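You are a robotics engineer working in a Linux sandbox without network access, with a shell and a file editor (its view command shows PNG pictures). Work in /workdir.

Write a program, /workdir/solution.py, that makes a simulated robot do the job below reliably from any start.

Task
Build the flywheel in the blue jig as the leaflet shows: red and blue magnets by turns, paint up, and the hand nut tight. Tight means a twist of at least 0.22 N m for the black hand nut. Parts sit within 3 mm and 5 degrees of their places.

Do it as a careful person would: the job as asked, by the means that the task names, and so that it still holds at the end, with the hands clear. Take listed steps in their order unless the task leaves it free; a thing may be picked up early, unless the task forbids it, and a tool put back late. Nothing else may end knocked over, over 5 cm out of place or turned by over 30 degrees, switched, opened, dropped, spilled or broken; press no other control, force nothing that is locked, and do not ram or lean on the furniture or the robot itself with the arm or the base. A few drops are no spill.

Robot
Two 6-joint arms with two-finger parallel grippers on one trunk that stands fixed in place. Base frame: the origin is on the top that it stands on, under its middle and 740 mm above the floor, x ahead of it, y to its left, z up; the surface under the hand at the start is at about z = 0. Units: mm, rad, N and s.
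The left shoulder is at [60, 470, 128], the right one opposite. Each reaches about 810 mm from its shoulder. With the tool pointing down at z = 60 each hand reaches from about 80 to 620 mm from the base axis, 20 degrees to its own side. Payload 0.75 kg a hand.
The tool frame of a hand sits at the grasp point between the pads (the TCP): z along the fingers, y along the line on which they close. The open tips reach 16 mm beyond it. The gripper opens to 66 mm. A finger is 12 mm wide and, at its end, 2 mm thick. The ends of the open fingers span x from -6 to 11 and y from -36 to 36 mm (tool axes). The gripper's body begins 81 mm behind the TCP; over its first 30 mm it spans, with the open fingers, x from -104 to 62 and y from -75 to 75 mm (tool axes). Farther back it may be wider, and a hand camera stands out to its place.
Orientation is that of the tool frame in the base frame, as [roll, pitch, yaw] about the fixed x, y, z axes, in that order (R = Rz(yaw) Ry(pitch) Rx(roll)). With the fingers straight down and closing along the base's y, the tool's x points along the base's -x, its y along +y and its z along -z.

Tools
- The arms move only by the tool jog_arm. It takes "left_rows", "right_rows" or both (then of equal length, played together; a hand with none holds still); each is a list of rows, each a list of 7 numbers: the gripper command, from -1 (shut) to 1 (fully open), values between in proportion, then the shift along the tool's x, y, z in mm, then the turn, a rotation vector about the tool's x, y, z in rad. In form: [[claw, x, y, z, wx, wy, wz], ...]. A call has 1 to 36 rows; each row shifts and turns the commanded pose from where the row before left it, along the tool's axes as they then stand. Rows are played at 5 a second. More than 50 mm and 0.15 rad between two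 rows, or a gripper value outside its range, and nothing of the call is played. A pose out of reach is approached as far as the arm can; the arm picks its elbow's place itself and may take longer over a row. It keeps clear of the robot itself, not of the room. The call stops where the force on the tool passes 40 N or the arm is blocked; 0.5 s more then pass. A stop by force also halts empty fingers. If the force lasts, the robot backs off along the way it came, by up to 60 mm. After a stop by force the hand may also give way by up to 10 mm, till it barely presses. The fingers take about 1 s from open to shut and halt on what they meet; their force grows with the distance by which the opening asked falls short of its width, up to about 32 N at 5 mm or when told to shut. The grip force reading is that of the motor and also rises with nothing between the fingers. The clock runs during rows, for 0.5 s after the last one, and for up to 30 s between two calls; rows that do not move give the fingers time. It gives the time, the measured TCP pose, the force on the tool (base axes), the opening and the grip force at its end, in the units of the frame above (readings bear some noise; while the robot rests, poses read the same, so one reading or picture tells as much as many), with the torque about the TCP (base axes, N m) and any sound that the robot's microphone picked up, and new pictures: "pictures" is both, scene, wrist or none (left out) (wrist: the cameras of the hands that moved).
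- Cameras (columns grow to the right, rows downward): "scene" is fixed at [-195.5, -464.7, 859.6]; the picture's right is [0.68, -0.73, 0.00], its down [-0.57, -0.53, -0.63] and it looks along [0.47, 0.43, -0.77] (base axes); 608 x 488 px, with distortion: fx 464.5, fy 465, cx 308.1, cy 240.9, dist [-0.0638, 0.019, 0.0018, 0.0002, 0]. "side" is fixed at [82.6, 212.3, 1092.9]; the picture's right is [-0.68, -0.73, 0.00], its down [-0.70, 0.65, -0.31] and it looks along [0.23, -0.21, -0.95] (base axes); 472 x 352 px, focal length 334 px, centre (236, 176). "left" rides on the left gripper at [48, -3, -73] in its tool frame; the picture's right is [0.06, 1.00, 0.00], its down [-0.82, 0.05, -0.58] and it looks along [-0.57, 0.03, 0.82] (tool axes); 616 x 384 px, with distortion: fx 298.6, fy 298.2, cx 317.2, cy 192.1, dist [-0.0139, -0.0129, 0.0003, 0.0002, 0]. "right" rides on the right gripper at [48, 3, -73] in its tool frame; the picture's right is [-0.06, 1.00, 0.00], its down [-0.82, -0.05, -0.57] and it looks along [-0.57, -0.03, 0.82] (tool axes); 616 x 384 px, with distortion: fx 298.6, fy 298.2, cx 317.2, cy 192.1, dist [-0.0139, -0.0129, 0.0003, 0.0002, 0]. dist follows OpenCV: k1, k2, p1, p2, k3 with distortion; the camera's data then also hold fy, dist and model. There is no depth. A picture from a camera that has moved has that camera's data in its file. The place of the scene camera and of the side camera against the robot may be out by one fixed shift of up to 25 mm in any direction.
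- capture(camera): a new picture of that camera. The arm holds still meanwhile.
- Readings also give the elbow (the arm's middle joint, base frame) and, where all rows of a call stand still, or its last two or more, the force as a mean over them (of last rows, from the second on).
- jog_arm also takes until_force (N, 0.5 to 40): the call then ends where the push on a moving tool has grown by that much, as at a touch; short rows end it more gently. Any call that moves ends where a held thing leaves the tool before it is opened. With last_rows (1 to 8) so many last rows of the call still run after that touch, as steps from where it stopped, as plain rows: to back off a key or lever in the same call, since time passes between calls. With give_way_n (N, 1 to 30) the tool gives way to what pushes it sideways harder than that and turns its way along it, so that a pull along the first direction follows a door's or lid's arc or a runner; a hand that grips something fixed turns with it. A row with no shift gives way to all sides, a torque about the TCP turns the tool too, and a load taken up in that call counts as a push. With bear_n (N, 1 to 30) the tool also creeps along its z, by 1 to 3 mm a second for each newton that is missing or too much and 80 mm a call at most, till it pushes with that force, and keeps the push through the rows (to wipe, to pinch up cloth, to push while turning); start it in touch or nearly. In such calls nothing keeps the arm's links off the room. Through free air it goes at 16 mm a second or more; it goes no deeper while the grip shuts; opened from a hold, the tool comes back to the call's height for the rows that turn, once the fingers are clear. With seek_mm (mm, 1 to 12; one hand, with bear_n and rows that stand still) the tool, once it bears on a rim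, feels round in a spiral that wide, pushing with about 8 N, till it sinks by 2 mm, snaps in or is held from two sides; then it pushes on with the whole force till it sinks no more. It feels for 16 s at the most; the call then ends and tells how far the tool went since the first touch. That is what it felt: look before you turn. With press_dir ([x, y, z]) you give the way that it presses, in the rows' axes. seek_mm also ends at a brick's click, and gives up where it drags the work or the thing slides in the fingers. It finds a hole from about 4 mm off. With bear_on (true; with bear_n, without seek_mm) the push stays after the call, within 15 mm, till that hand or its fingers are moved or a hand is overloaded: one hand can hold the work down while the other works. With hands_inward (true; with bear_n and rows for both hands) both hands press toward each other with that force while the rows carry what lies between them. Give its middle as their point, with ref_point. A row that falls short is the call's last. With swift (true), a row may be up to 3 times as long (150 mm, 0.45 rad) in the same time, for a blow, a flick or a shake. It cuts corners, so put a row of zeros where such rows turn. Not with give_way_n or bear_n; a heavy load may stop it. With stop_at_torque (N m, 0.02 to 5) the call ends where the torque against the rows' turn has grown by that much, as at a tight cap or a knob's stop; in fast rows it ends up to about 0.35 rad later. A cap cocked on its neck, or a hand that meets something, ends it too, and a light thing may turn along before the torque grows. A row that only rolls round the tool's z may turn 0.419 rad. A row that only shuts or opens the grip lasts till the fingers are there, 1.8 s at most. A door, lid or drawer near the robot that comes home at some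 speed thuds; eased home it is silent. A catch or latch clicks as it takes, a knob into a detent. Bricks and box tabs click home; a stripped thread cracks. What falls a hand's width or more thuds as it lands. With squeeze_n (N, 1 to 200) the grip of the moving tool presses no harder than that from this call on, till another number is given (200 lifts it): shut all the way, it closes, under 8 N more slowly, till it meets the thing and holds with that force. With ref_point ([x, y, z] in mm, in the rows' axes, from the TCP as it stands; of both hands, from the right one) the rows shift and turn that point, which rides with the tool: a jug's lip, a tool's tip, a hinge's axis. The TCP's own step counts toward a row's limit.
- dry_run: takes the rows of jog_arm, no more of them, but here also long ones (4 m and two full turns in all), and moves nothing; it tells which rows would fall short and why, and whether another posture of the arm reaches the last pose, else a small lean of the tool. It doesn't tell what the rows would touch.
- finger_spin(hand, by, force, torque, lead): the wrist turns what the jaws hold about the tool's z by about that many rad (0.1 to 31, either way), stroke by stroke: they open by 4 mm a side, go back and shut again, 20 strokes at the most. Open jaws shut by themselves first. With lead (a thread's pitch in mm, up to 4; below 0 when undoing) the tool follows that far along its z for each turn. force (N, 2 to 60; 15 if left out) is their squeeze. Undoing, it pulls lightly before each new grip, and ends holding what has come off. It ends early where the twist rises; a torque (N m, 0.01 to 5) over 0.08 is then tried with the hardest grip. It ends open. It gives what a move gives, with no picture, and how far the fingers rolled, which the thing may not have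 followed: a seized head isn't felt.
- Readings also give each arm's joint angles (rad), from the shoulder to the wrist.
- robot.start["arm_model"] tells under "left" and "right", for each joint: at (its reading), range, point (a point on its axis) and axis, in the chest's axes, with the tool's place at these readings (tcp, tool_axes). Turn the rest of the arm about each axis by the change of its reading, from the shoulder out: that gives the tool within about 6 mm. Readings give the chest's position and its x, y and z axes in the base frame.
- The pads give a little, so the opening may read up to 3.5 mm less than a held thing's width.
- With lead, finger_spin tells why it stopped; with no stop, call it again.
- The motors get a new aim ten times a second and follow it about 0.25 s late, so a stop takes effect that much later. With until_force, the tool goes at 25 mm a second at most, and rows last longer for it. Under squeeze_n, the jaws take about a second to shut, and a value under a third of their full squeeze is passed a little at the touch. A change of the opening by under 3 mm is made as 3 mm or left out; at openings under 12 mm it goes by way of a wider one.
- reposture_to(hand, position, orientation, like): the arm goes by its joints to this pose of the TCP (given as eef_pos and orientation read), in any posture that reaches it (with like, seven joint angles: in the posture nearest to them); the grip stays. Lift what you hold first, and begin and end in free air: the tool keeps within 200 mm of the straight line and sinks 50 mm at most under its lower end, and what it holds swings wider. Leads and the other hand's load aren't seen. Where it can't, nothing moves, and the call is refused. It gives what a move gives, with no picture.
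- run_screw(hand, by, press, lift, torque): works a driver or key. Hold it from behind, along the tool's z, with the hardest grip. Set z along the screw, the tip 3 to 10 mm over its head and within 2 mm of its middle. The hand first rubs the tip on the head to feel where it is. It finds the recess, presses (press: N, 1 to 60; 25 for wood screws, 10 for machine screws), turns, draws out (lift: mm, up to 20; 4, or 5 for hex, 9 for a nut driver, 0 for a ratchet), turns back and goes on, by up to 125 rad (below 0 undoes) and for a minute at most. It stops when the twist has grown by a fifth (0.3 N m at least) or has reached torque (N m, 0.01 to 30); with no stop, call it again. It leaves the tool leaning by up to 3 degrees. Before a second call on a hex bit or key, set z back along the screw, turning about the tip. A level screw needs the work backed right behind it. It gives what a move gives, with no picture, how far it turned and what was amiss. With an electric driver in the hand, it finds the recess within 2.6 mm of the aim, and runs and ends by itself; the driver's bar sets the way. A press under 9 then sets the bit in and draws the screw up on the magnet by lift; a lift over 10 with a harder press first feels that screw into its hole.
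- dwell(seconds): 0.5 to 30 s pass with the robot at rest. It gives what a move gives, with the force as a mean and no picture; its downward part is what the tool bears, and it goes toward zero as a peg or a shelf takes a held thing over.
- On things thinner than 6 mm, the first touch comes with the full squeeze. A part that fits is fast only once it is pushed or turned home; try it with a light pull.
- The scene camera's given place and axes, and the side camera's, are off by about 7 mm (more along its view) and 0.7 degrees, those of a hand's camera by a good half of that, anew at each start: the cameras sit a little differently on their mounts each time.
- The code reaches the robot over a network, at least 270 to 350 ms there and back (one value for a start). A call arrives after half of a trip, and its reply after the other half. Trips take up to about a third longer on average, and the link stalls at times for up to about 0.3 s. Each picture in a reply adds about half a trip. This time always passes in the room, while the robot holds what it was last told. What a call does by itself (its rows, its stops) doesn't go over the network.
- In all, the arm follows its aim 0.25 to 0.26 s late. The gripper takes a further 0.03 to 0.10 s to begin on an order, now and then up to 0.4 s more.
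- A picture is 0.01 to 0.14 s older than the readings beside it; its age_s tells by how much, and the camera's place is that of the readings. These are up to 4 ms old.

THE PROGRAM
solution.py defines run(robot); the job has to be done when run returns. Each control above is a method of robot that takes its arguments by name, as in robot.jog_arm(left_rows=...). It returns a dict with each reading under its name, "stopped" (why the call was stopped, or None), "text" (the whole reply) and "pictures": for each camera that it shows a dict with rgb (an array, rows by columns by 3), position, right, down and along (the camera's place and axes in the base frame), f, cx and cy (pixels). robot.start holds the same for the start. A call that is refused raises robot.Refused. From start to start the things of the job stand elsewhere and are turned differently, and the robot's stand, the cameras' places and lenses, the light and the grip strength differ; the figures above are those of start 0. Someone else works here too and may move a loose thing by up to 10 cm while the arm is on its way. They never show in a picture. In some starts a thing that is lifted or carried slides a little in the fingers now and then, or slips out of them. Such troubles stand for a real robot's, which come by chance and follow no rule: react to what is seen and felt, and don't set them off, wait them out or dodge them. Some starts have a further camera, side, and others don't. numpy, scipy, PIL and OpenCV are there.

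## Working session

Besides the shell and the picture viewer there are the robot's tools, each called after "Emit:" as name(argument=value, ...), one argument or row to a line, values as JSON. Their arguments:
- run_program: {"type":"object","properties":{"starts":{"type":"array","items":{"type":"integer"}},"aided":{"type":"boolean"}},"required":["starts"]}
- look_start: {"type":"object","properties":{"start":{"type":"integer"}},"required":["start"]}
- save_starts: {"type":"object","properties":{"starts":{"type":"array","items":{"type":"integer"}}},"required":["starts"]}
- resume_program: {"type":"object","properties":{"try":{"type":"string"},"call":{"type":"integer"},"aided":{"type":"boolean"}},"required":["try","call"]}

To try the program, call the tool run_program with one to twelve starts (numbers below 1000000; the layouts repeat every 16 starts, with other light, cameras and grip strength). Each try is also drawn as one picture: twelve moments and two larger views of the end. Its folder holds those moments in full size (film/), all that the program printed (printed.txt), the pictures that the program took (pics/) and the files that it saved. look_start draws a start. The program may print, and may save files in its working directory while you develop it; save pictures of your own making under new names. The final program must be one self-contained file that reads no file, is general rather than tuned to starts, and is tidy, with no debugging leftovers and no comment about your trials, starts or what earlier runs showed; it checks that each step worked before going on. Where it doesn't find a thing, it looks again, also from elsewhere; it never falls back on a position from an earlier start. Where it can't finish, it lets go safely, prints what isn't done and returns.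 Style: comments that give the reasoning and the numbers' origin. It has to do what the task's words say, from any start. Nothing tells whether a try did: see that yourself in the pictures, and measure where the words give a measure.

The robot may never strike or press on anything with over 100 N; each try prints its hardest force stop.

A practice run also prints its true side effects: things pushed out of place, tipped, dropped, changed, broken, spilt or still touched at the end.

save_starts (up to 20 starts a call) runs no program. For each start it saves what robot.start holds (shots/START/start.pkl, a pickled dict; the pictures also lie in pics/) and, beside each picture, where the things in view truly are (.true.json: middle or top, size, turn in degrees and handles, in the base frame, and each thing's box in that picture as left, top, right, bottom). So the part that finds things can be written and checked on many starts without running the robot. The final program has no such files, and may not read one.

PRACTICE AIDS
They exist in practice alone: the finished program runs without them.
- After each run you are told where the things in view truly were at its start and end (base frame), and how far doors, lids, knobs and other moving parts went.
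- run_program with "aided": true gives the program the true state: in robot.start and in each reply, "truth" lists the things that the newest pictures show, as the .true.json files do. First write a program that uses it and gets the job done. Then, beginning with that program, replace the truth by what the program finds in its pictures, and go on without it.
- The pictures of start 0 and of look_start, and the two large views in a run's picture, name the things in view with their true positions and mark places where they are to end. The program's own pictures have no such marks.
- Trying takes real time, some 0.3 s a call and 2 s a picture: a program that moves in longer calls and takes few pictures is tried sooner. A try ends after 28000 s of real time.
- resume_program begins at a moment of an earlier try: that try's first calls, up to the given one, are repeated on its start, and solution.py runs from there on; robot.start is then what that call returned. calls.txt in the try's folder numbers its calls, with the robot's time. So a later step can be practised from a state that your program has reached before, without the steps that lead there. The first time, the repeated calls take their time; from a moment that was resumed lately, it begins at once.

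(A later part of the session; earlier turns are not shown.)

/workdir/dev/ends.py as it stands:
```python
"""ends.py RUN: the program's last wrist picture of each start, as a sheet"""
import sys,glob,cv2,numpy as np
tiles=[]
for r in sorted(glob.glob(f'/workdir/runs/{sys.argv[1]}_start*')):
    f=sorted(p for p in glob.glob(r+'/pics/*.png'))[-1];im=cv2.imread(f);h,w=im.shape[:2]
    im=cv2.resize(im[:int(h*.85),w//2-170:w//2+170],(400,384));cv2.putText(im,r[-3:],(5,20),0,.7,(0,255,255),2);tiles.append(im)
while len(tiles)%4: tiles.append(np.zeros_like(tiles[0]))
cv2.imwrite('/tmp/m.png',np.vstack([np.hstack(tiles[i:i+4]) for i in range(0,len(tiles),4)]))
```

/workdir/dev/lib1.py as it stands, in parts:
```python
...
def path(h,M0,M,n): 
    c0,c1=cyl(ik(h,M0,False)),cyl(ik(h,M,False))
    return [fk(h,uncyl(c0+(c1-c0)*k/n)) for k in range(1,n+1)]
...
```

Emit:
run_program(
  starts=[220,221,222,223,224,225,226,227,228,229,230,231],
  aided=false,
)

```text
start 220: the program ran to its end; ended at 1561 s after 509 calls; force stops 0; side effects: none; picture: runs/030_start220/film.png
truly, at the start (base frame, mm): flywheel cup middle [266.0, 132.0, 17.0], turned 135.0 degrees; flywheel hub middle [175.0, -30.0, 12.0], turned -164.0 degrees; steel rivet middle [468.0, -263.0, 11.0], turned 29.0 degrees; steel rivet middle [344.0, -547.0, 11.0], turned 179.0 degrees; steel rivet middle [110.0, -238.0, 11.0], turned 126.0 degrees; steel rivet middle [205.0, -335.0, 11.0], turned 5.0 degrees; steel rivet middle [159.0, -361.0, 11.0], turned 124.0 degrees; steel rivet middle [237.0, -371.0, 11.0], turned 128.0 degrees; magnet cage middle [355.0, 325.0, 13.0], turned 12.0 degrees; red magnet middle [171.0, -101.0, 12.0], turned -59.0 degrees; blue magnet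 middle [267.0, -308.0, 17.0], turned 0.0 degrees; red magnet middle [176.0, -171.0, 12.0], turned -48.0 degrees; blue magnet middle [309.0, -308.0, 17.0], turned 0.0 degrees; red magnet middle [351.0, -252.0, 17.0], turned 0.0 degrees; blue magnet middle [351.0, -308.0, 17.0], turned 0.0 degrees; red magnet middle [386.0, -210.0, 12.0], turned -51.0 degrees
truly, at the end (base frame, mm): flywheel cup middle [320.0, -90.0, 47.0], turned 90.0 degrees; flywheel hub middle [320.0, -90.0, 46.0], turned -90.0 degrees; steel rivet middle [344.0, -104.0, 33.0], turned 17.0 degrees; steel rivet middle [297.0, -76.0, 33.0], turned 13.0 degrees; steel rivet middle [320.0, -62.0, 33.0], turned 99.0 degrees; steel rivet middle [296.0, -103.0, 33.0], turned 161.0 degrees; steel rivet middle [321.0, -117.0, 33.0], turned -25.0 degrees; steel rivet middle [344.0, -76.0, 33.0], turned 72.0 degrees; magnet cage middle [321.0, -89.0, 47.0], turned -135.0 degrees; red magnet middle [368.0, -90.0, 48.0], turned -1.0 degrees; blue magnet middle [288.0, -55.0, 48.0], turned 135.0 degrees; red magnet middle [322.0, -42.0, 48.0], turned 90.0 degrees; blue magnet middle [353.0, -124.0, 48.0], turned -46.0 degrees; red magnet middle [321.0, -136.0, 48.0], turned -90.0 degrees; blue magnet middle [354.0, -57.0, 48.0], turned 44.0 degrees; red magnet middle [273.0, -89.0, 48.0], turned 178.0 degrees
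The flywheel is built and the nut is tight.

start 221: the program ran to its end; ended at 3425 s after 706 calls; force stops 0; side effects: none; picture: runs/030_start221/film.png
truly, at the start (base frame, mm): flywheel cup middle [406.0, 137.0, 17.0], turned -84.0 degrees; flywheel hub middle [197.0, 31.0, 12.0], turned -80.0 degrees; steel rivet middle [481.0, -172.0, 11.0], turned -82.0 degrees; steel rivet middle [416.0, -444.0, 11.0], turned 30.0 degrees; steel rivet middle [448.0, -358.0, 11.0], turned 14.0 degrees; magnet cage middle [262.0, 229.0, 13.0], turned 69.0 degrees; red magnet middle [353.0, -136.0, 12.0], turned 71.0 degrees; blue magnet middle [220.0, -267.0, 5.0], turned -21.0 degrees; red magnet middle [309.0, -202.0, 17.0], turned 0.0 degrees; blue magnet middle [309.0, -258.0, 17.0], turned 0.0 degrees; red magnet middle [351.0, -202.0, 17.0], turned 0.0 degrees; blue magnet middle [351.0, -258.0, 17.0], turned 0.0 degrees; red magnet middle [429.0, -150.0, 12.0], turned 71.0 degrees; blue magnet middle [507.0, -216.0, 12.0], turned 24.0 degrees; magnet liner middle [558.0, 285.0, 8.0], turned -72.0 degrees; clamp bar middle [481.0, -22.0, 6.0], turned -142.0 degrees
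truly, at the end (base frame, mm): flywheel cup middle [320.0, -40.0, 47.0], turned -90.0 degrees; flywheel hub middle [320.0, -40.0, 46.0], turned -88.0 degrees; steel rivet middle [337.0, -55.0, 43.0], turned 165.0 degrees; steel rivet middle [549.0, 129.0, 4.0], turned 7.0 degrees; magnet cage middle [320.0, -40.0, 56.0], turned 143.0 degrees; red magnet middle [194.0, -16.0, 4.0], turned -104.0 degrees; blue magnet middle [220.0, -267.0, 5.0], turned -21.0 degrees; red magnet middle [309.0, -202.0, 17.0], turned 0.0 degrees; blue magnet middle [309.0, -258.0, 17.0], turned 0.0 degrees; red magnet middle [527.0, 41.0, 4.0], turned -3.0 degrees; blue magnet middle [351.0, -258.0, 17.0], turned 0.0 degrees; red magnet middle [429.0, -150.0, 12.0], turned 71.0 degrees; blue magnet middle [507.0, -216.0, 12.0], turned 24.0 degrees; magnet liner middle [558.0, 285.0, 8.0], turned -72.0 degrees; clamp bar middle [480.0, -23.0, 6.0], turned -142.0 degrees; black hand nut middle [517.0, -366.0, 11.0], turned 150.0 degrees
Not done, because the rivet couldn't be set in. Not in place: 4 x rivet, 2 x red magnet, 4 x blue magnet, 1 x liner, 1 x bar, 1 x nut.

start 222: the program ran to its end; ended at 1231 s after 424 calls; force stops 0; side effects: none; picture: runs/030_start222/film.png
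truly, at the start (base frame, mm): flywheel cup middle [166.0, -101.0, 17.0], turned 172.0 degrees; flywheel hub middle [323.0, 131.0, 12.0], turned 166.0 degrees; steel rivet middle [387.0, -298.0, 4.0], turned -9.0 degrees; steel rivet middle [141.0, -218.0, 11.0], turned -59.0 degrees; steel rivet middle [251.0, -239.0, 16.0], turned 34.0 degrees; steel rivet middle [231.0, -416.0, 11.0], turned 55.0 degrees; steel rivet middle [391.0, -150.0, 11.0], turned 40.0 degrees; steel rivet middle [466.0, -24.0, 11.0], turned 74.0 degrees; magnet cage middle [161.0, 127.0, 13.0], turned -94.0 degrees; red magnet middle [267.0, -202.0, 17.0], turned 0.0 degrees; blue magnet middle [186.0, -367.0, 12.0], turned 153.0 degrees; red magnet middle [309.0, -202.0, 17.0], turned 0.0 degrees; blue magnet middle [309.0, -258.0, 17.0], turned 0.0 degrees; red magnet middle [351.0, -202.0, 17.0], turned 0.0 degrees; blue magnet middle [340.0, -312.0, 12.0], turned -125.0 degrees; red magnet middle [463.0, -245.0, 12.0], turned -114.0 degrees
truly, at the end (base frame, mm): flywheel cup middle [320.0, -40.0, 47.0], turned 90.0 degrees; flywheel hub middle [320.0, -40.0, 46.0], turned -90.0 degrees; steel rivet middle [344.0, -53.0, 33.0], turned -15.0 degrees; steel rivet middle [320.0, -13.0, 33.0], turned -59.0 degrees; steel rivet middle [343.0, -26.0, 33.0], turned 13.0 degrees; steel rivet middle [297.0, -27.0, 33.0], turned -132.0 degrees; steel rivet middle [297.0, -53.0, 33.0], turned 21.0 degrees; magnet cage middle [321.0, -39.0, 47.0], turned -44.0 degrees; red magnet middle [321.0, -87.0, 48.0], turned -88.0 degrees; blue magnet middle [288.0, -73.0, 48.0], turned -137.0 degrees; red magnet middle [319.0, 8.0, 48.0], turned 90.0 degrees; blue magnet middle [354.0, -72.0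, 48.0], turned -44.0 degrees; red magnet middle [367.0, -39.0, 48.0], turned 0.0 degrees; blue magnet middle [353.0, -6.0, 48.0], turned 46.0 degrees; red magnet middle [273.0, -41.0, 48.0], turned -177.0 degrees; blue magnet middle [286.0, -6.0, 48.0], turned 135.0 degrees
The flywheel is built and the nut is tight.

start 223: the program ran to its end; ended at 1300 s after 432 calls; force stops 0; side effects: none; picture: runs/030_start223/film.png
truly, at the start (base frame, mm): flywheel cup middle [67.0, 144.0, 17.0], turned -24.0 degrees; flywheel hub middle [398.0, 30.0, 12.0], turned 24.0 degrees; steel rivet middle [203.0, -223.0, 11.0], turned 157.0 degrees; steel rivet middle [396.0, -244.0, 11.0], turned 127.0 degrees; steel rivet middle [417.0, -341.0, 11.0], turned 37.0 degrees; steel rivet middle [266.0, -29.0, 11.0], turned -156.0 degrees; steel rivet middle [205.0, -358.0, 11.0], turned 140.0 degrees; steel rivet middle [446.0, -294.0, 11.0], turned 26.0 degrees; magnet cage middle [282.0, 467.0, 13.0], turned 99.0 degrees; red magnet middle [211.0, -43.0, 12.0], turned 136.0 degrees; blue magnet middle [190.0, -156.0, 17.0], turned 163.0 degrees; red magnet middle [259.0, -102.0, 17.0], turned 0.0 degrees; blue magnet middle [259.0, -158.0, 17.0], turned 0.0 degrees; red magnet middle [301.0, -102.0, 17.0], turned 0.0 degrees; blue magnet middle [301.0, -158.0, 17.0], turned 0.0 degrees; red magnet middle [387.0, -43.0, 12.0], turned -110.0 degrees
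truly, at the end (base frame, mm): flywheel cup middle [270.0, 60.0, 47.0], turned 90.0 degrees; flywheel hub middle [270.0, 60.0, 46.0], turned -88.0 degrees; steel rivet middle [247.0, 46.0, 33.0], turned -101.0 degrees; steel rivet middle [247.0, 73.0, 33.0], turned -7.0 degrees; steel rivet middle [294.0, 47.0, 33.0], turned 72.0 degrees; magnet cage middle [270.0, 59.0, 47.0], turned 46.0 degrees; red magnet middle [270.0, 107.0, 48.0], turned 91.0 degrees; blue magnet middle [303.0, 93.0, 48.0], turned 46.0 degrees; red magnet middle [223.0, 59.0, 48.0], turned -178.0 degrees; blue magnet middle [304.0, 27.0, 48.0], turned -44.0 degrees; red magnet middle [271.0, 12.0, 48.0], turned -88.0 degrees; blue magnet middle [238.0, 26.0, 48.0], turned -133.0 degrees; red magnet middle [317.0, 60.0, 48.0], turned 0.0 degrees; blue magnet middle [236.0, 92.0, 48.0], turned 138.0 degrees; magnet liner middle [270.0, 59.0, 54.0], turned 59.0 degrees; clamp bar middle [271.0, 60.0, 67.0], turned 89.0 degrees
The flywheel is built and the nut is tight.

start 224: the program ran to its end; ended at 1376 s after 460 calls; force stops 0; side effects: none; picture: runs/030_start224/film.png
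truly, at the start (base frame, mm): flywheel cup middle [128.0, 111.0, 17.0], turned -151.0 degrees; flywheel hub middle [367.0, 200.0, 12.0], turned -51.0 degrees; steel rivet middle [503.0, -369.0, 11.0], turned -135.0 degrees; steel rivet middle [498.0, -237.0, 11.0], turned 97.0 degrees; steel rivet middle [386.0, -385.0, 11.0], turned -64.0 degrees; magnet cage middle [338.0, 350.0, 13.0], turned -63.0 degrees; red magnet middle [122.0, -22.0, 12.0], turned 180.0 degrees; blue magnet middle [181.0, -236.0, 12.0], turned -100.0 degrees; red magnet middle [309.0, -152.0, 17.0], turned 0.0 degrees; blue magnet middle [302.0, -251.0, 12.0], turned -17.0 degrees; red magnet middle [224.0, -99.0, 12.0], turned 100.0 degrees; blue magnet middle [351.0, -208.0, 17.0], turned 0.0 degrees; red magnet middle [393.0, -152.0, 17.0], turned 0.0 degrees; blue magnet middle [476.0, -204.0, 12.0], turned -76.0 degrees; magnet liner middle [542.0, 367.0, 8.0], turned 155.0 degrees; clamp bar middle [478.0, -85.0, 6.0], turned -149.0 degrees
truly, at the end (base frame, mm): flywheel cup middle [320.0, 10.0, 47.0], turned -90.0 degrees; flywheel hub middle [320.0, 10.0, 46.0], turned -91.0 degrees; steel rivet middle [320.0, 37.0, 33.0], turned 74.0 degrees; steel rivet middle [297.0, 24.0, 33.0], turned 149.0 degrees; steel rivet middle [344.0, 23.0, 33.0], turned -54.0 degrees; steel rivet middle [320.0, -17.0, 33.0], turned 165.0 degrees; steel rivet middle [297.0, -4.0, 33.0], turned -20.0 degrees; steel rivet middle [344.0, -3.0, 33.0], turned 14.0 degrees; magnet cage middle [320.0, 10.0, 47.0], turned -91.0 degrees; red magnet middle [321.0, 57.0, 48.0], turned 90.0 degrees; blue magnet middle [354.0, 44.0, 48.0], turned 44.0 degrees; red magnet middle [320.0, -37.0, 48.0],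 turned -90.0 degrees; blue magnet middle [286.0, -22.0, 48.0], turned -136.0 degrees; red magnet middle [273.0, 12.0, 48.0], turned 178.0 degrees; blue magnet middle [352.0, -23.0, 48.0], turned -47.0 degrees; red magnet middle [368.0, 9.0, 48.0], turned -1.0 degrees
The flywheel is built and the nut is tight.

start 225: the program ran to its end; ended at 1285 s after 431 calls; force stops 0; side effects: none; picture: runs/030_start225/film.png
truly, at the start (base frame, mm): flywheel cup middle [177.0, 27.0, 17.0], turned -49.0 degrees; flywheel hub middle [336.0, 14.0, 12.0], turned -165.0 degrees; steel rivet middle [396.0, -467.0, 11.0], turned 133.0 degrees; steel rivet middle [352.0, -245.0, 11.0], turned 82.0 degrees; steel rivet middle [385.0, -165.0, 11.0], turned 77.0 degrees; steel rivet middle [440.0, -77.0, 11.0], turned -107.0 degrees; steel rivet middle [438.0, -431.0, 11.0], turned -40.0 degrees; magnet cage middle [289.0, 203.0, 13.0], turned 74.0 degrees; red magnet middle [68.0, -140.0, 12.0], turned -67.0 degrees; blue magnet middle [169.0, -359.0, 4.0], turned -39.0 degrees; red magnet middle [139.0, -153.0, 12.0], turned -137.0 degrees; blue magnet middle [259.0, -358.0, 17.0], turned 0.0 degrees; red magnet middle [301.0, -302.0, 17.0], turned 0.0 degrees; blue magnet middle [301.0, -358.0, 17.0], turned 0.0 degrees; red magnet middle [370.0, -307.0, 17.0], turned -178.0 degrees; blue magnet middle [343.0, -358.0, 17.0], turned 0.0 degrees
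truly, at the end (base frame, mm): flywheel cup middle [270.0, -140.0, 47.0], turned -90.0 degrees; flywheel hub middle [270.0, -140.0, 46.0], turned -90.0 degrees; steel rivet middle [247.0, -154.0, 33.0], turned 147.0 degrees; steel rivet middle [247.0, -127.0, 33.0], turned 136.0 degrees; steel rivet middle [270.0, -167.0, 33.0], turned -90.0 degrees; steel rivet middle [294.0, -154.0, 33.0], turned 133.0 degrees; steel rivet middle [271.0, -113.0, 33.0], turned -162.0 degrees; steel rivet middle [294.0, -127.0, 33.0], turned 13.0 degrees; magnet cage middle [270.0, -140.0, 47.0], turned 90.0 degrees; red magnet middle [270.0, -187.0, 48.0], turned -90.0 degrees; blue magnet middle [237.0, -174.0, 48.0], turned -133.0 degrees; red magnet middle [270.0, -93.0, 48.0], turned 92.0 degrees; blue magnet middle [303.0, -107.0, 48.0], turned 45.0 degrees; red magnet middle [318.0, -140.0, 48.0], turned -1.0 degrees; blue magnet middle [237.0, -106.0, 48.0], turned 134.0 degrees; red magnet middle [223.0, -140.0, 48.0], turned 179.0 degrees
The flywheel is built and the nut is tight.

start 226: the program ran to its end; ended at 1233 s after 418 calls; force stops 0; side effects: none; picture: runs/030_start226/film.png
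truly, at the start (base frame, mm): flywheel cup middle [218.0, -15.0, 17.0], turned 82.0 degrees; flywheel hub middle [473.0, -144.0, 12.0], turned 160.0 degrees; steel rivet middle [520.0, -563.0, 11.0], turned 140.0 degrees; steel rivet middle [233.0, -338.0, 7.0], turned -152.0 degrees; steel rivet middle [403.0, -587.0, 11.0], turned 157.0 degrees; steel rivet middle [177.0, -362.0, 11.0], turned 71.0 degrees; steel rivet middle [149.0, -628.0, 11.0], turned -55.0 degrees; steel rivet middle [205.0, -242.0, 11.0], turned 20.0 degrees; magnet cage middle [250.0, 187.0, 13.0], turned 39.0 degrees; red magnet middle [169.0, -301.0, 12.0], turned -18.0 degrees; blue magnet middle [200.0, -474.0, 12.0], turned -135.0 degrees; red magnet middle [309.0, -352.0, 17.0], turned 0.0 degrees; blue magnet middle [233.0, -378.0, 16.0], turned -88.0 degrees; red magnet middle [357.0, -310.0, 12.0], turned -31.0 degrees; blue magnet middle [351.0, -408.0, 17.0], turned 0.0 degrees; red magnet middle [393.0, -352.0, 17.0], turned 0.0 degrees
truly, at the end (base frame, mm): flywheel cup middle [320.0, -190.0, 47.0], turned 90.0 degrees; flywheel hub middle [320.0, -190.0, 46.0], turned -91.0 degrees; magnet cage middle [321.0, -190.0, 47.0], turned 0.0 degrees; red magnet middle [321.0, -142.0, 48.0], turned 90.0 degrees; blue magnet middle [288.0, -224.0, 48.0], turned -135.0 degrees; red magnet middle [368.0, -190.0, 48.0], turned -1.0 degrees; blue magnet middle [355.0, -157.0, 48.0], turned 43.0 degrees; red magnet middle [274.0, -190.0, 48.0], turned 180.0 degrees; blue magnet middle [287.0, -156.0, 48.0], turned 137.0 degrees; red magnet middle [320.0, -237.0, 48.0], turned -90.0 degrees; blue magnet middle [354.0, -223.0, 48.0], turned -44.0 degrees; magnet liner middle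 [321.0, -190.0, 54.0], turned -87.0 degrees; clamp bar middle [321.0, -190.0, 67.0], turned -92.0 degrees; black hand nut middle [320.0, -190.0, 84.0], turned -54.0 degrees; terminal plate middle [355.0, 540.0, 17.0], turned -75.0 degrees; red hand nut middle [450.0, 565.0, 11.0], turned -90.0 degrees
The flywheel is built and the nut is tight.

start 227: the program ran to its end; ended at 1496 s after 485 calls; force stops 0; side effects: none; picture: runs/030_start227/film.png
truly, at the start (base frame, mm): flywheel cup middle [230.0, 255.0, 17.0], turned -1.0 degrees; flywheel hub middle [374.0, 116.0, 12.0], turned -39.0 degrees; steel rivet middle [189.0, -101.0, 11.0], turned 153.0 degrees; steel rivet middle [85.0, -278.0, 11.0], turned 173.0 degrees; steel rivet middle [571.0, -220.0, 11.0], turned -42.0 degrees; steel rivet middle [320.0, -384.0, 11.0], turned 49.0 degrees; steel rivet middle [71.0, -228.0, 11.0], turned -101.0 degrees; steel rivet middle [121.0, -355.0, 11.0], turned -66.0 degrees; magnet cage middle [440.0, 392.0, 13.0], turned -21.0 degrees; red magnet middle [142.0, -85.0, 12.0], turned 125.0 degrees; blue magnet middle [123.0, -183.0, 4.0], turned 119.0 degrees; red magnet middle [209.0, -152.0, 17.0], turned 0.0 degrees; blue magnet middle [209.0, -208.0, 17.0], turned 0.0 degrees; red magnet middle [251.0, -152.0, 17.0], turned 0.0 degrees; blue magnet middle [251.0, -208.0, 17.0], turned 0.0 degrees; red magnet middle [310.0, -115.0, 12.0], turned 128.0 degrees
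truly, at the end (base frame, mm): flywheel cup middle [220.0, 10.0, 47.0], turned -90.0 degrees; flywheel hub middle [220.0, 10.0, 46.0], turned -90.0 degrees; steel rivet middle [197.0, 24.0, 33.0], turned -145.0 degrees; steel rivet middle [220.0, -17.0, 33.0], turned 12.0 degrees; steel rivet middle [244.0, -4.0, 33.0], turned 65.0 degrees; steel rivet middle [197.0, -3.0, 33.0], turned 82.0 degrees; steel rivet middle [221.0, 37.0, 33.0], turned -137.0 degrees; steel rivet middle [244.0, 24.0, 33.0], turned -37.0 degrees; magnet cage middle [220.0, 10.0, 47.0], turned -45.0 degrees; red magnet middle [220.0, 58.0, 48.0], turned 90.0 degrees; blue magnet middle [187.0, 43.0, 48.0], turned 134.0 degrees; red magnet middle [267.0, 10.0, 48.0], turned 1.0 degrees; blue magnet middle [253.0, -22.0, 48.0], turned -45.0 degrees; red magnet middle [220.0, -37.0, 48.0], turned -90.0 degrees; blue magnet middle [253.0, 44.0, 48.0], turned 47.0 degrees; red magnet middle [173.0, 10.0, 48.0], turned -180.0 degrees
The flywheel is built and the nut is tight.

start 228: the program ran to its end; ended at 1314 s after 440 calls; force stops 0; side effects: none; picture: runs/030_start228/film.png
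truly, at the start (base frame, mm): flywheel cup middle [191.0, 214.0, 17.0], turned 150.0 degrees; flywheel hub middle [359.0, 158.0, 12.0], turned -4.0 degrees; steel rivet middle [285.0, -389.0, 11.0], turned -160.0 degrees; steel rivet middle [268.0, -144.0, 16.0], turned -160.0 degrees; steel rivet middle [474.0, -293.0, 11.0], turned 154.0 degrees; steel rivet middle [574.0, -378.0, 11.0], turned -27.0 degrees; steel rivet middle [542.0, -342.0, 11.0], turned -112.0 degrees; magnet cage middle [232.0, 428.0, 13.0], turned -38.0 degrees; red magnet middle [166.0, -139.0, 12.0], turned 169.0 degrees; blue magnet middle [240.0, -267.0, 12.0], turned 29.0 degrees; red magnet middle [203.0, -68.0, 12.0], turned 168.0 degrees; blue magnet middle [309.0, -208.0, 17.0], turned 0.0 degrees; red magnet middle [351.0, -152.0, 17.0], turned 0.0 degrees; blue magnet middle [351.0, -208.0, 17.0], turned 0.0 degrees; red magnet middle [415.0, -147.0, 17.0], turned -148.0 degrees; blue magnet middle [462.0, -236.0, 12.0], turned -107.0 degrees
truly, at the end (base frame, mm): flywheel cup middle [320.0, 10.0, 47.0], turned 90.0 degrees; flywheel hub middle [321.0, 10.0, 46.0], turned -91.0 degrees; steel rivet middle [297.0, -3.0, 33.0], turned -137.0 degrees; steel rivet middle [298.0, 23.0, 33.0], turned -77.0 degrees; steel rivet middle [344.0, 23.0, 33.0], turned -161.0 degrees; steel rivet middle [344.0, -3.0, 33.0], turned -163.0 degrees; magnet cage middle [321.0, 9.0, 47.0], turned -46.0 degrees; red magnet middle [322.0, 57.0, 48.0], turned 87.0 degrees; blue magnet middle [288.0, 43.0, 48.0], turned 136.0 degrees; red magnet middle [273.0, 11.0, 48.0], turned 178.0 degrees; blue magnet middle [287.0, -23.0, 48.0], turned -137.0 degrees; red magnet middle [319.0, -37.0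, 48.0], turned -93.0 degrees; blue magnet middle [352.0, -25.0, 48.0], turned -47.0 degrees; red magnet middle [367.0, 8.0, 48.0], turned -1.0 degrees; blue magnet middle [355.0, 41.0, 48.0], turned 44.0 degrees; magnet liner middle [321.0, 10.0, 54.0], turned -69.0 degrees
The flywheel is built and the nut is tight.

start 229: the program ran to its end; ended at 1253 s after 410 calls; force stops 0; side effects: none; picture: runs/030_start229/film.png
truly, at the start (base frame, mm): flywheel cup middle [234.0, 205.0, 17.0], turned -48.0 degrees; flywheel hub middle [408.0, 57.0, 12.0], turned -25.0 degrees; steel rivet middle [426.0, -349.0, 11.0], turned -137.0 degrees; steel rivet middle [24.0, -96.0, 11.0], turned -9.0 degrees; steel rivet middle [304.0, -394.0, 11.0], turned 81.0 degrees; steel rivet middle [416.0, -302.0, 11.0], turned -177.0 degrees; steel rivet middle [384.0, -163.0, 4.0], turned -83.0 degrees; steel rivet middle [495.0, -327.0, 11.0], turned 149.0 degrees; magnet cage middle [274.0, 417.0, 13.0], turned -24.0 degrees; red magnet middle [137.0, -54.0, 12.0], turned -152.0 degrees; blue magnet middle [134.0, -257.0, 12.0], turned 121.0 degrees; red magnet middle [251.0, -91.0, 12.0], turned -44.0 degrees; blue magnet middle [259.0, -208.0, 17.0], turned 0.0 degrees; red magnet middle [334.0, -99.0, 12.0], turned -170.0 degrees; blue magnet middle [229.0, -256.0, 12.0], turned 161.0 degrees; red magnet middle [343.0, -152.0, 17.0], turned 0.0 degrees
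truly, at the end (base frame, mm): flywheel cup middle [270.0, 10.0, 47.0], turned -90.0 degrees; flywheel hub middle [270.0, 10.0, 46.0], turned -90.0 degrees; steel rivet middle [247.0, -4.0, 33.0], turned 52.0 degrees; steel rivet middle [270.0, -17.0, 33.0], turned -81.0 degrees; steel rivet middle [293.0, 23.0, 33.0], turned 133.0 degrees; steel rivet middle [271.0, 36.0, 33.0], turned -106.0 degrees; steel rivet middle [294.0, -3.0, 33.0], turned 46.0 degrees; steel rivet middle [247.0, 23.0, 33.0], turned -94.0 degrees; magnet cage middle [271.0, 10.0, 47.0], turned -90.0 degrees; red magnet middle [272.0, 56.0, 48.0], turned 89.0 degrees; blue magnet middle [304.0, 43.0, 48.0], turned 44.0 degrees; red magnet middle [317.0, 9.0, 48.0], turned 0.0 degrees; blue magnet middle [304.0, -24.0, 48.0], turned -45.0 degrees; red magnet middle [224.0, 10.0, 48.0], turned 180.0 degrees; blue magnet middle [237.0, 43.0, 48.0], turned 136.0 degrees; red magnet middle [270.0, -37.0, 48.0], turned -90.0 degrees
The flywheel is built and the nut is tight.

start 230: the program ran to its end; ended at 1355 s after 450 calls; force stops 0; side effects: none; picture: runs/030_start230/film.png
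truly, at the start (base frame, mm): flywheel cup middle [208.0, 8.0, 17.0], turned -18.0 degrees; flywheel hub middle [170.0, -160.0, 12.0], turned 98.0 degrees; steel rivet middle [172.0, -610.0, 11.0], turned 37.0 degrees; steel rivet middle [459.0, -214.0, 11.0], turned -68.0 degrees; steel rivet middle [458.0, -477.0, 11.0], turned 143.0 degrees; steel rivet middle [578.0, -453.0, 11.0], turned -170.0 degrees; steel rivet middle [105.0, -336.0, 11.0], turned -8.0 degrees; steel rivet middle [190.0, -260.0, 11.0], turned 164.0 degrees; magnet cage middle [256.0, 179.0, 13.0], turned 29.0 degrees; red magnet middle [267.0, -352.0, 17.0], turned 0.0 degrees; blue magnet middle [263.0, -448.0, 12.0], turned -60.0 degrees; red magnet middle [289.0, -302.0, 12.0], turned 99.0 degrees; blue magnet middle [319.0, -464.0, 12.0], turned -83.0 degrees; red magnet middle [371.0, -287.0, 12.0], turned -127.0 degrees; blue magnet middle [351.0, -408.0, 17.0], turned 0.0 degrees; red magnet middle [438.0, -383.0, 5.0], turned -153.0 degrees
truly, at the end (base frame, mm): flywheel cup middle [320.0, -190.0, 47.0], turned -90.0 degrees; flywheel hub middle [320.0, -190.0, 46.0], turned -90.0 degrees; magnet cage middle [320.0, -189.0, 47.0], turned 0.0 degrees; red magnet middle [367.0, -190.0, 48.0], turned -1.0 degrees; blue magnet middle [287.0, -224.0, 48.0], turned -136.0 degrees; red magnet middle [273.0, -188.0, 48.0], turned 177.0 degrees; blue magnet middle [353.0, -224.0, 48.0], turned -47.0 degrees; blue magnet middle [355.0, -157.0, 48.0], turned 44.0 degrees; red magnet middle [321.0, -142.0, 48.0], turned 89.0 degrees; blue magnet middle [288.0, -155.0, 48.0], turned 135.0 degrees; magnet liner middle [321.0, -190.0, 54.0], turned -88.0 degrees; clamp bar middle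 [320.0, -190.0, 67.0], turned -93.0 degrees; black hand nut middle [320.0, -190.0, 84.0], turned -121.0 degrees; terminal plate middle [355.0, 540.0, 17.0], turned -75.0 degrees; red hand nut middle [450.0, 565.0, 11.0], turned -90.0 degrees; leaflet middle [610.0, -201.0, 133.0], turned -84.0 degrees
The flywheel is built and the nut is tight.

start 231: the program ran to its end; ended at 1457 s after 481 calls; force stops 0; side effects: none; picture: runs/030_start231/film.png
truly, at the start (base frame, mm): flywheel cup middle [156.0, 230.0, 17.0], turned 47.0 degrees; flywheel hub middle [116.0, 64.0, 12.0], turned 13.0 degrees; steel rivet middle [43.0, -126.0, 11.0], turned -43.0 degrees; steel rivet middle [414.0, -232.0, 11.0], turned 41.0 degrees; steel rivet middle [475.0, -294.0, 11.0], turned 97.0 degrees; steel rivet middle [296.0, -212.0, 11.0], turned 23.0 degrees; steel rivet middle [125.0, -126.0, 11.0], turned -16.0 degrees; steel rivet middle [406.0, -85.0, 11.0], turned 122.0 degrees; magnet cage middle [415.0, 154.0, 13.0], turned 4.0 degrees; red magnet middle [130.0, -69.0, 12.0], turned 106.0 degrees; blue magnet middle [206.0, -205.0, 4.0], turned -83.0 degrees; red magnet middle [270.0, -51.0, 12.0], turned 73.0 degrees; blue magnet middle [259.0, -158.0, 17.0], turned 0.0 degrees; red magnet middle [322.0, -38.0, 12.0], turned 13.0 degrees; blue magnet middle [301.0, -158.0, 17.0], turned 0.0 degrees; red magnet middle [367.0, -102.0, 17.0], turned -30.0 degrees
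truly, at the end (base frame, mm): flywheel cup middle [270.0, 60.0, 47.0], turned 90.0 degrees; flywheel hub middle [270.0, 60.0, 46.0], turned -90.0 degrees; steel rivet middle [270.0, 33.0, 33.0], turned -25.0 degrees; steel rivet middle [247.0, 46.0, 33.0], turned -135.0 degrees; steel rivet middle [270.0, 87.0, 33.0], turned 2.0 degrees; steel rivet middle [247.0, 74.0, 33.0], turned -146.0 degrees; magnet cage middle [270.0, 60.0, 47.0], turned -45.0 degrees; red magnet middle [270.0, 107.0, 48.0], turned 91.0 degrees; blue magnet middle [304.0, 93.0, 48.0], turned 46.0 degrees; red magnet middle [271.0, 13.0, 48.0], turned -90.0 degrees; blue magnet middle [237.0, 26.0, 48.0], turned -134.0 degrees; red magnet middle [223.0, 60.0, 48.0], turned 178.0 degrees; blue magnet middle [303.0, 26.0, 48.0], turned -45.0 degrees; red magnet middle [317.0, 60.0, 48.0], turned -1.0 degrees; blue magnet middle [237.0, 93.0, 48.0], turned 136.0 degrees; magnet liner middle [270.0, 60.0, 54.0], turned 14.0 degrees
The flywheel is built and the nut is tight.
```

```bash
cd /workdir
python3 dev/ends.py 030; ls runs/030_start221 runs/030_start221/pics | head -30; ls runs/030_start221/pics | wc -l; head -5 runs/030_start221/calls.txt
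```

```text
runs/030_start221:
calls.txt
film
film.png
pics
printed.txt
solution.py

runs/030_start221/pics:
000_left.json
000_left.png
000_right.json
000_right.png
000_scene.json
000_scene.png
000_side.json
000_side.png
003_right.json
003_right.png
004_right.json
004_right.png
006_right.json
006_right.png
007_right.json
007_right.png
009_right.json
009_right.png
010_right.json
010_right.png
012_right.json
1054
1 5.8 s jog_arm
2 10.1 s jog_arm
3 14.7 s jog_arm
4 19.4 s jog_arm
5 26.9 s jog_arm
```

View /tmp/m.png

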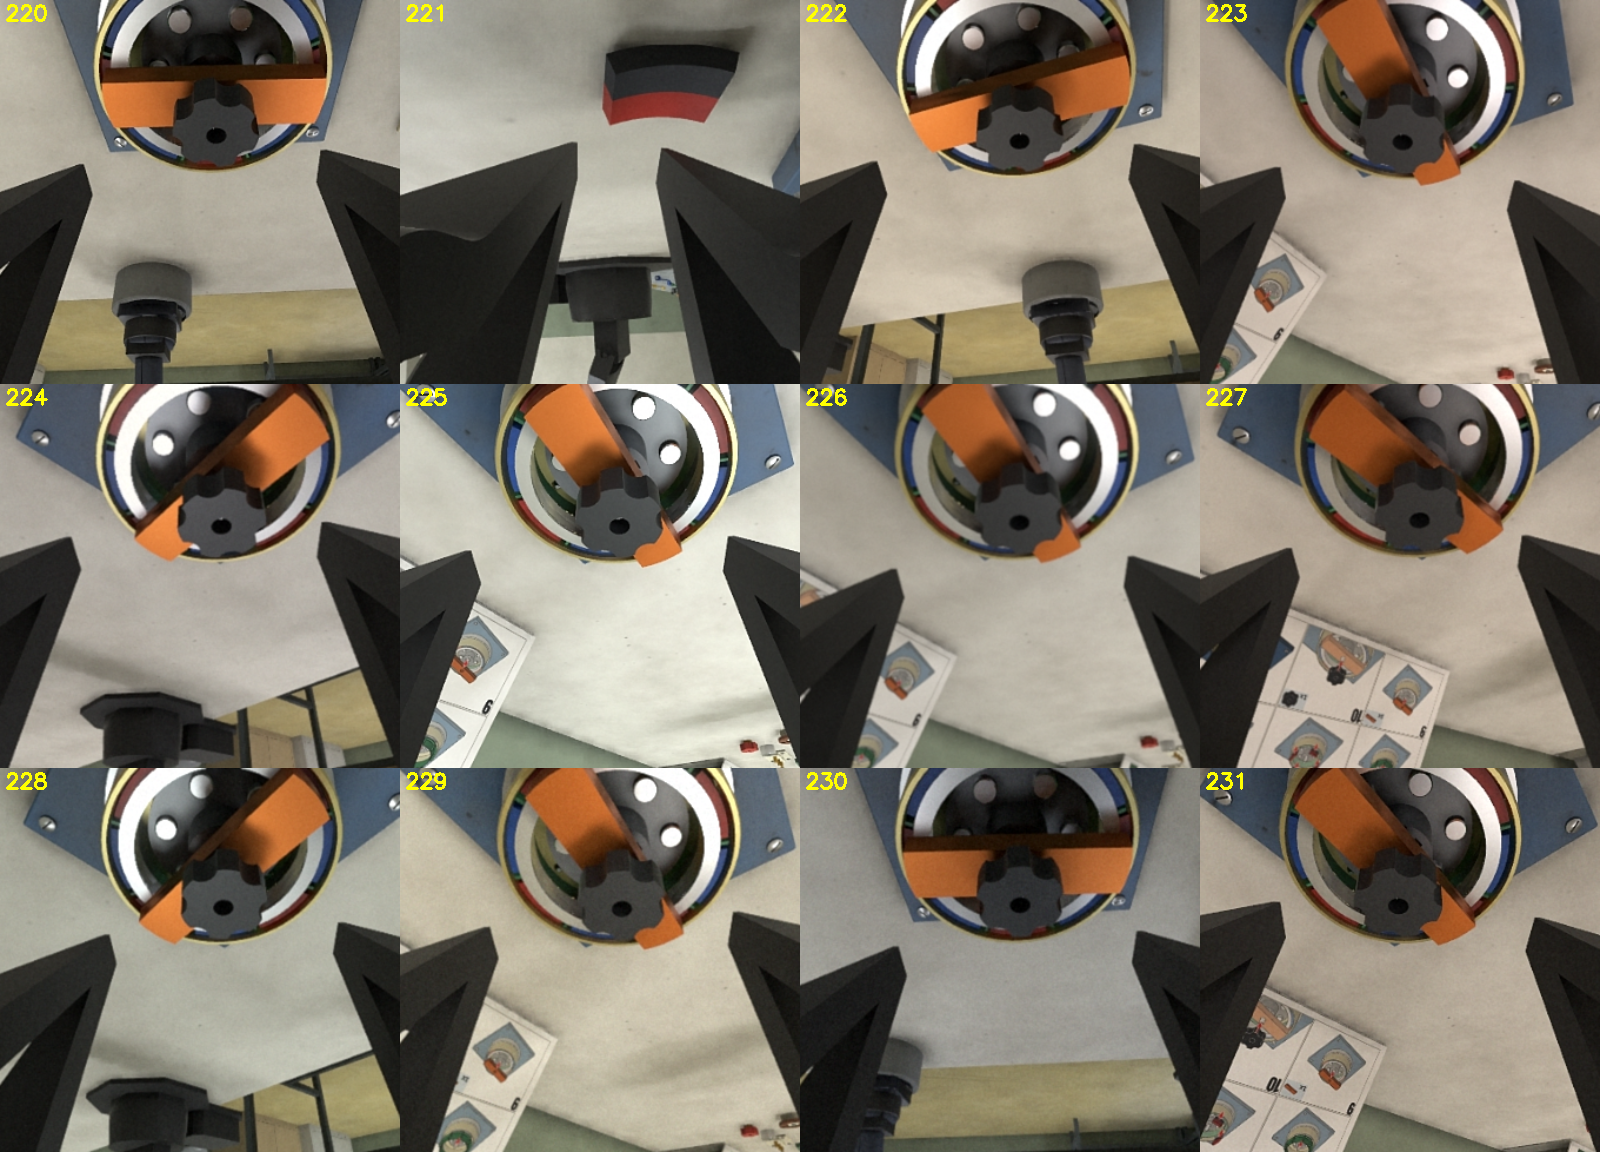

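View /workdir/runs/030_start221/film.png

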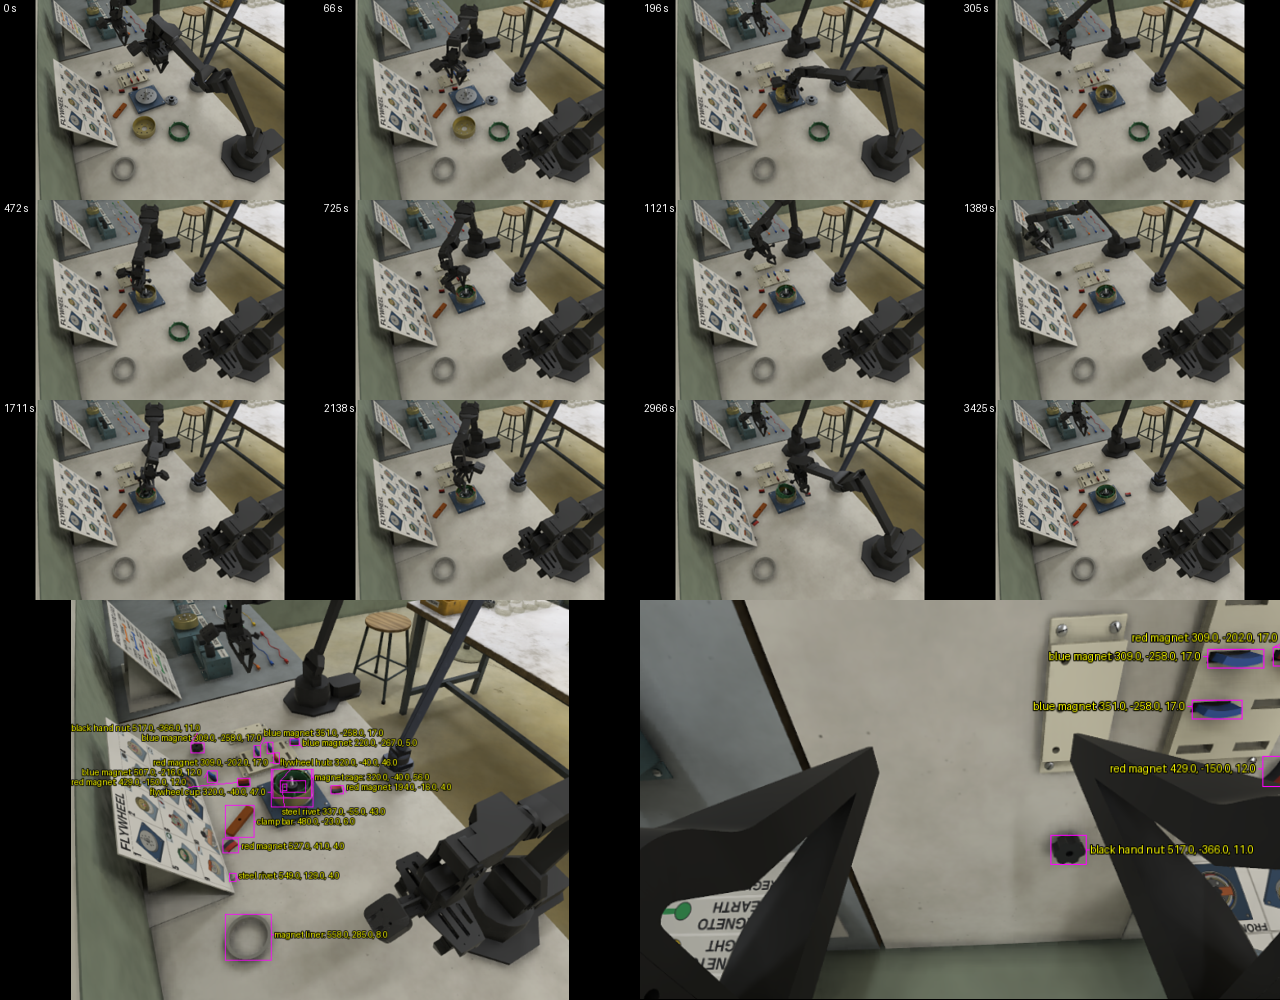

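```bash
cd /workdir && cmp solution.py final_030.py && echo same && wc -l solution.py && grep -nE "open\(|pickle|truth|imwrite|np\.load|np\.save" solution.py | head; for d in runs/030_start*; do echo "== $d: calls $(wc -l < $d/calls.txt), pics $(ls $d/pics/*.png 2>/dev/null | wc -l)"; cat $d/printed.txt | cut -c1-260 | head -12; tail -1 $d/calls.txt | cut -c1-160; done
```

```text
same
2775 solution.py
== runs/030_start220: calls 509, pics 260
The flywheel is built and the nut is tight.
509 1561.2 s jog_arm
== runs/030_start221: calls 706, pics 527
Not done, because the rivet couldn't be set in. Not in place: 4 x rivet, 2 x red magnet, 4 x blue magnet, 1 x liner, 1 x bar, 1 x nut.
706 3425.0 s jog_arm
== runs/030_start222: calls 424, pics 214
The flywheel is built and the nut is tight.
424 1231.1 s jog_arm
== runs/030_start223: calls 432, pics 217
The flywheel is built and the nut is tight.
432 1299.6 s jog_arm
== runs/030_start224: calls 460, pics 232
The flywheel is built and the nut is tight.
460 1375.5 s jog_arm
== runs/030_start225: calls 431, pics 224
The flywheel is built and the nut is tight.
431 1284.7 s jog_arm
== runs/030_start226: calls 418, pics 216
The flywheel is built and the nut is tight.
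418 1233.3 s jog_arm
== runs/030_start227: calls 485, pics 236
The flywheel is built and the nut is tight.
485 1495.5 s jog_arm
== runs/030_start228: calls 440, pics 234
The flywheel is built and the nut is tight.
440 1314.1 s jog_arm
== runs/030_start229: calls 410, pics 210
The flywheel is built and the nut is tight.
410 1253.0 s jog_arm
== runs/030_start230: calls 450, pics 238
The flywheel is built and the nut is tight.
450 1354.6 s jog_arm
== runs/030_start231: calls 481, pics 241
The flywheel is built and the nut is tight.
481 1457.0 s jog_arm
```

```bash
cd /workdir && ls runs/030_start221 runs/030_start221/film; head -5 runs/030_start221/calls.txt | cut -c1-300; ls runs/030_start221/pics | head -8; cat runs/030_start221/pics/$(ls runs/030_start221/pics | grep json | sed -n 20p) | head -40; for d in runs/030_start*; do echo "$d $(grep -ciE 'left the tool|slip|thud|leaves' $d/calls.txt)"; done
```

```text
runs/030_start221:
calls.txt
film
film.png
pics
printed.txt
solution.py

runs/030_start221/film:
00_0s.png
01_66s.png
02_196s.png
03_305s.png
04_472s.png
05_725s.png
06_1121s.png
07_1389s.png
08_1711s.png
09_2138s.png
10_2966s.png
11_3425s.png
1 5.8 s jog_arm
2 10.1 s jog_arm
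3 14.7 s jog_arm
4 19.4 s jog_arm
5 26.9 s jog_arm
000_left.json
000_left.png
000_right.json
000_right.png
000_scene.json
000_scene.png
000_side.json
000_side.png
{"position": [166.4, -531.9, 257.5], "right": [0.5195, 0.8545, -0.0036], "down": [0.8346, -0.5065, 0.2168], "along": [0.1834, -0.1156, -0.9762], "f": 298.6, "cx": 317.2, "cy": 192.1, "fy": 298.2, "dist": [-0.0139, -0.0129, 0.0003, 0.0002, 0], "model": "radial", "age_s": 0.046}runs/030_start220 0
runs/030_start221 0
runs/030_start222 0
runs/030_start223 0
runs/030_start224 0
runs/030_start225 0
runs/030_start226 0
runs/030_start227 0
runs/030_start228 0
runs/030_start229 0
runs/030_start230 0
runs/030_start231 0
```

```bash
cd /workdir && python3 - <<'E'
import glob,os,cv2,numpy as np
def sheet(run,lo,hi,out,cols=8,w=246):
    fs=sorted(f for f in glob.glob(f'runs/{run}/pics/*.png') if ('left' in f or 'right' in f))
    fs=fs[lo:hi]
    T=[]
    for f in fs:
        im=cv2.imread(f); im=cv2.resize(im,(w,int(w*384/616)),interpolation=cv2.INTER_AREA)
        cv2.putText(im,os.path.basename(f)[:-4],(2,12),0,0.42,(0,255,255),1)
        T.append(im)
    while len(T)%cols: T.append(np.zeros_like(T[0]))
    cv2.imwrite(out,np.vstack([np.hstack(T[i:i+cols]) for i in range(0,len(T),cols)]))
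sheet('030_start221',64,144,'/tmp/s221.png')
E
awk '$2>560 && $2<900' runs/030_start221/calls.txt | awk '{printf "%s:%s:%s ",$1,$2,$4}'
```

```text
168:560.1:jog_arm 169:562.1:jog_arm 170:564.6:jog_arm 171:566.4:jog_arm 172:567.8:jog_arm 173:570.0:jog_arm 174:571.9:jog_arm 175:576.3:jog_arm 176:580.0:jog_arm 177:582.2:jog_arm 178:584.1:jog_arm 179:585.5:jog_arm 180:587.7:jog_arm 181:592.7:jog_arm 182:595.0:jog_arm 183:597.5:jog_arm 184:599.6:jog_arm 185:601.7:jog_arm 186:603.1:jog_arm 187:604.4:jog_arm 188:606.2:jog_arm 189:609.5:jog_arm 190:615.0:jog_arm 191:621.0:jog_arm 192:622.7:jog_arm 193:624.4:jog_arm 194:625.9:jog_arm 195:627.4:jog_arm 196:628.8:jog_arm 197:630.4:jog_arm 198:632.8:jog_arm 199:637.7:jog_arm 200:646.3:jog_arm 201:649.8:jog_arm 202:651.2:jog_arm 203:655.9:jog_arm 204:661.4:jog_arm 205:667.5:jog_arm 206:673.3:jog_arm 207:678.8:jog_arm 208:685.0:jog_arm 209:691.2:jog_arm 210:698.1:jog_arm 211:706.1:jog_arm 212:710.8:jog_arm 213:714.4:jog_arm 214:720.9:jog_arm 215:725.2:jog_arm 216:731.7:jog_arm 217:733.7:jog_arm 218:735.2:jog_arm 219:737.5:jog_arm 220:744.1:jog_arm 221:752.7:jog_arm 222:756.8:jog_arm 223:758.3:jog_arm 224:763.1:jog_arm 225:769.6:jog_arm 226:775.0:jog_arm 227:780.3:jog_arm 228:785.5:jog_arm 229:793.1:jog_arm 230:796.0:jog_arm 231:803.4:jog_arm 232:805.3:jog_arm 233:806.9:jog_arm 234:808.5:jog_arm 235:809.9:jog_arm 236:811.3:jog_arm 237:813.7:jog_arm 238:817.8:jog_arm 239:819.8:jog_arm 240:824.0:jog_arm 241:826.0:jog_arm 242:827.7:jog_arm 243:829.2:jog_arm 244:831.5:jog_arm 245:840.0:jog_arm 246:842.7:jog_arm 247:844.1:jog_arm 248:849.1:jog_arm 249:854.6:jog_arm 250:859.5:jog_arm 251:864.9:jog_arm 252:870.3:jog_arm 253:875.4:jog_arm 254:881.6:jog_arm 255:886.2:jog_arm 256:890.8:jog_arm 257:897.6:jog_arm 
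```

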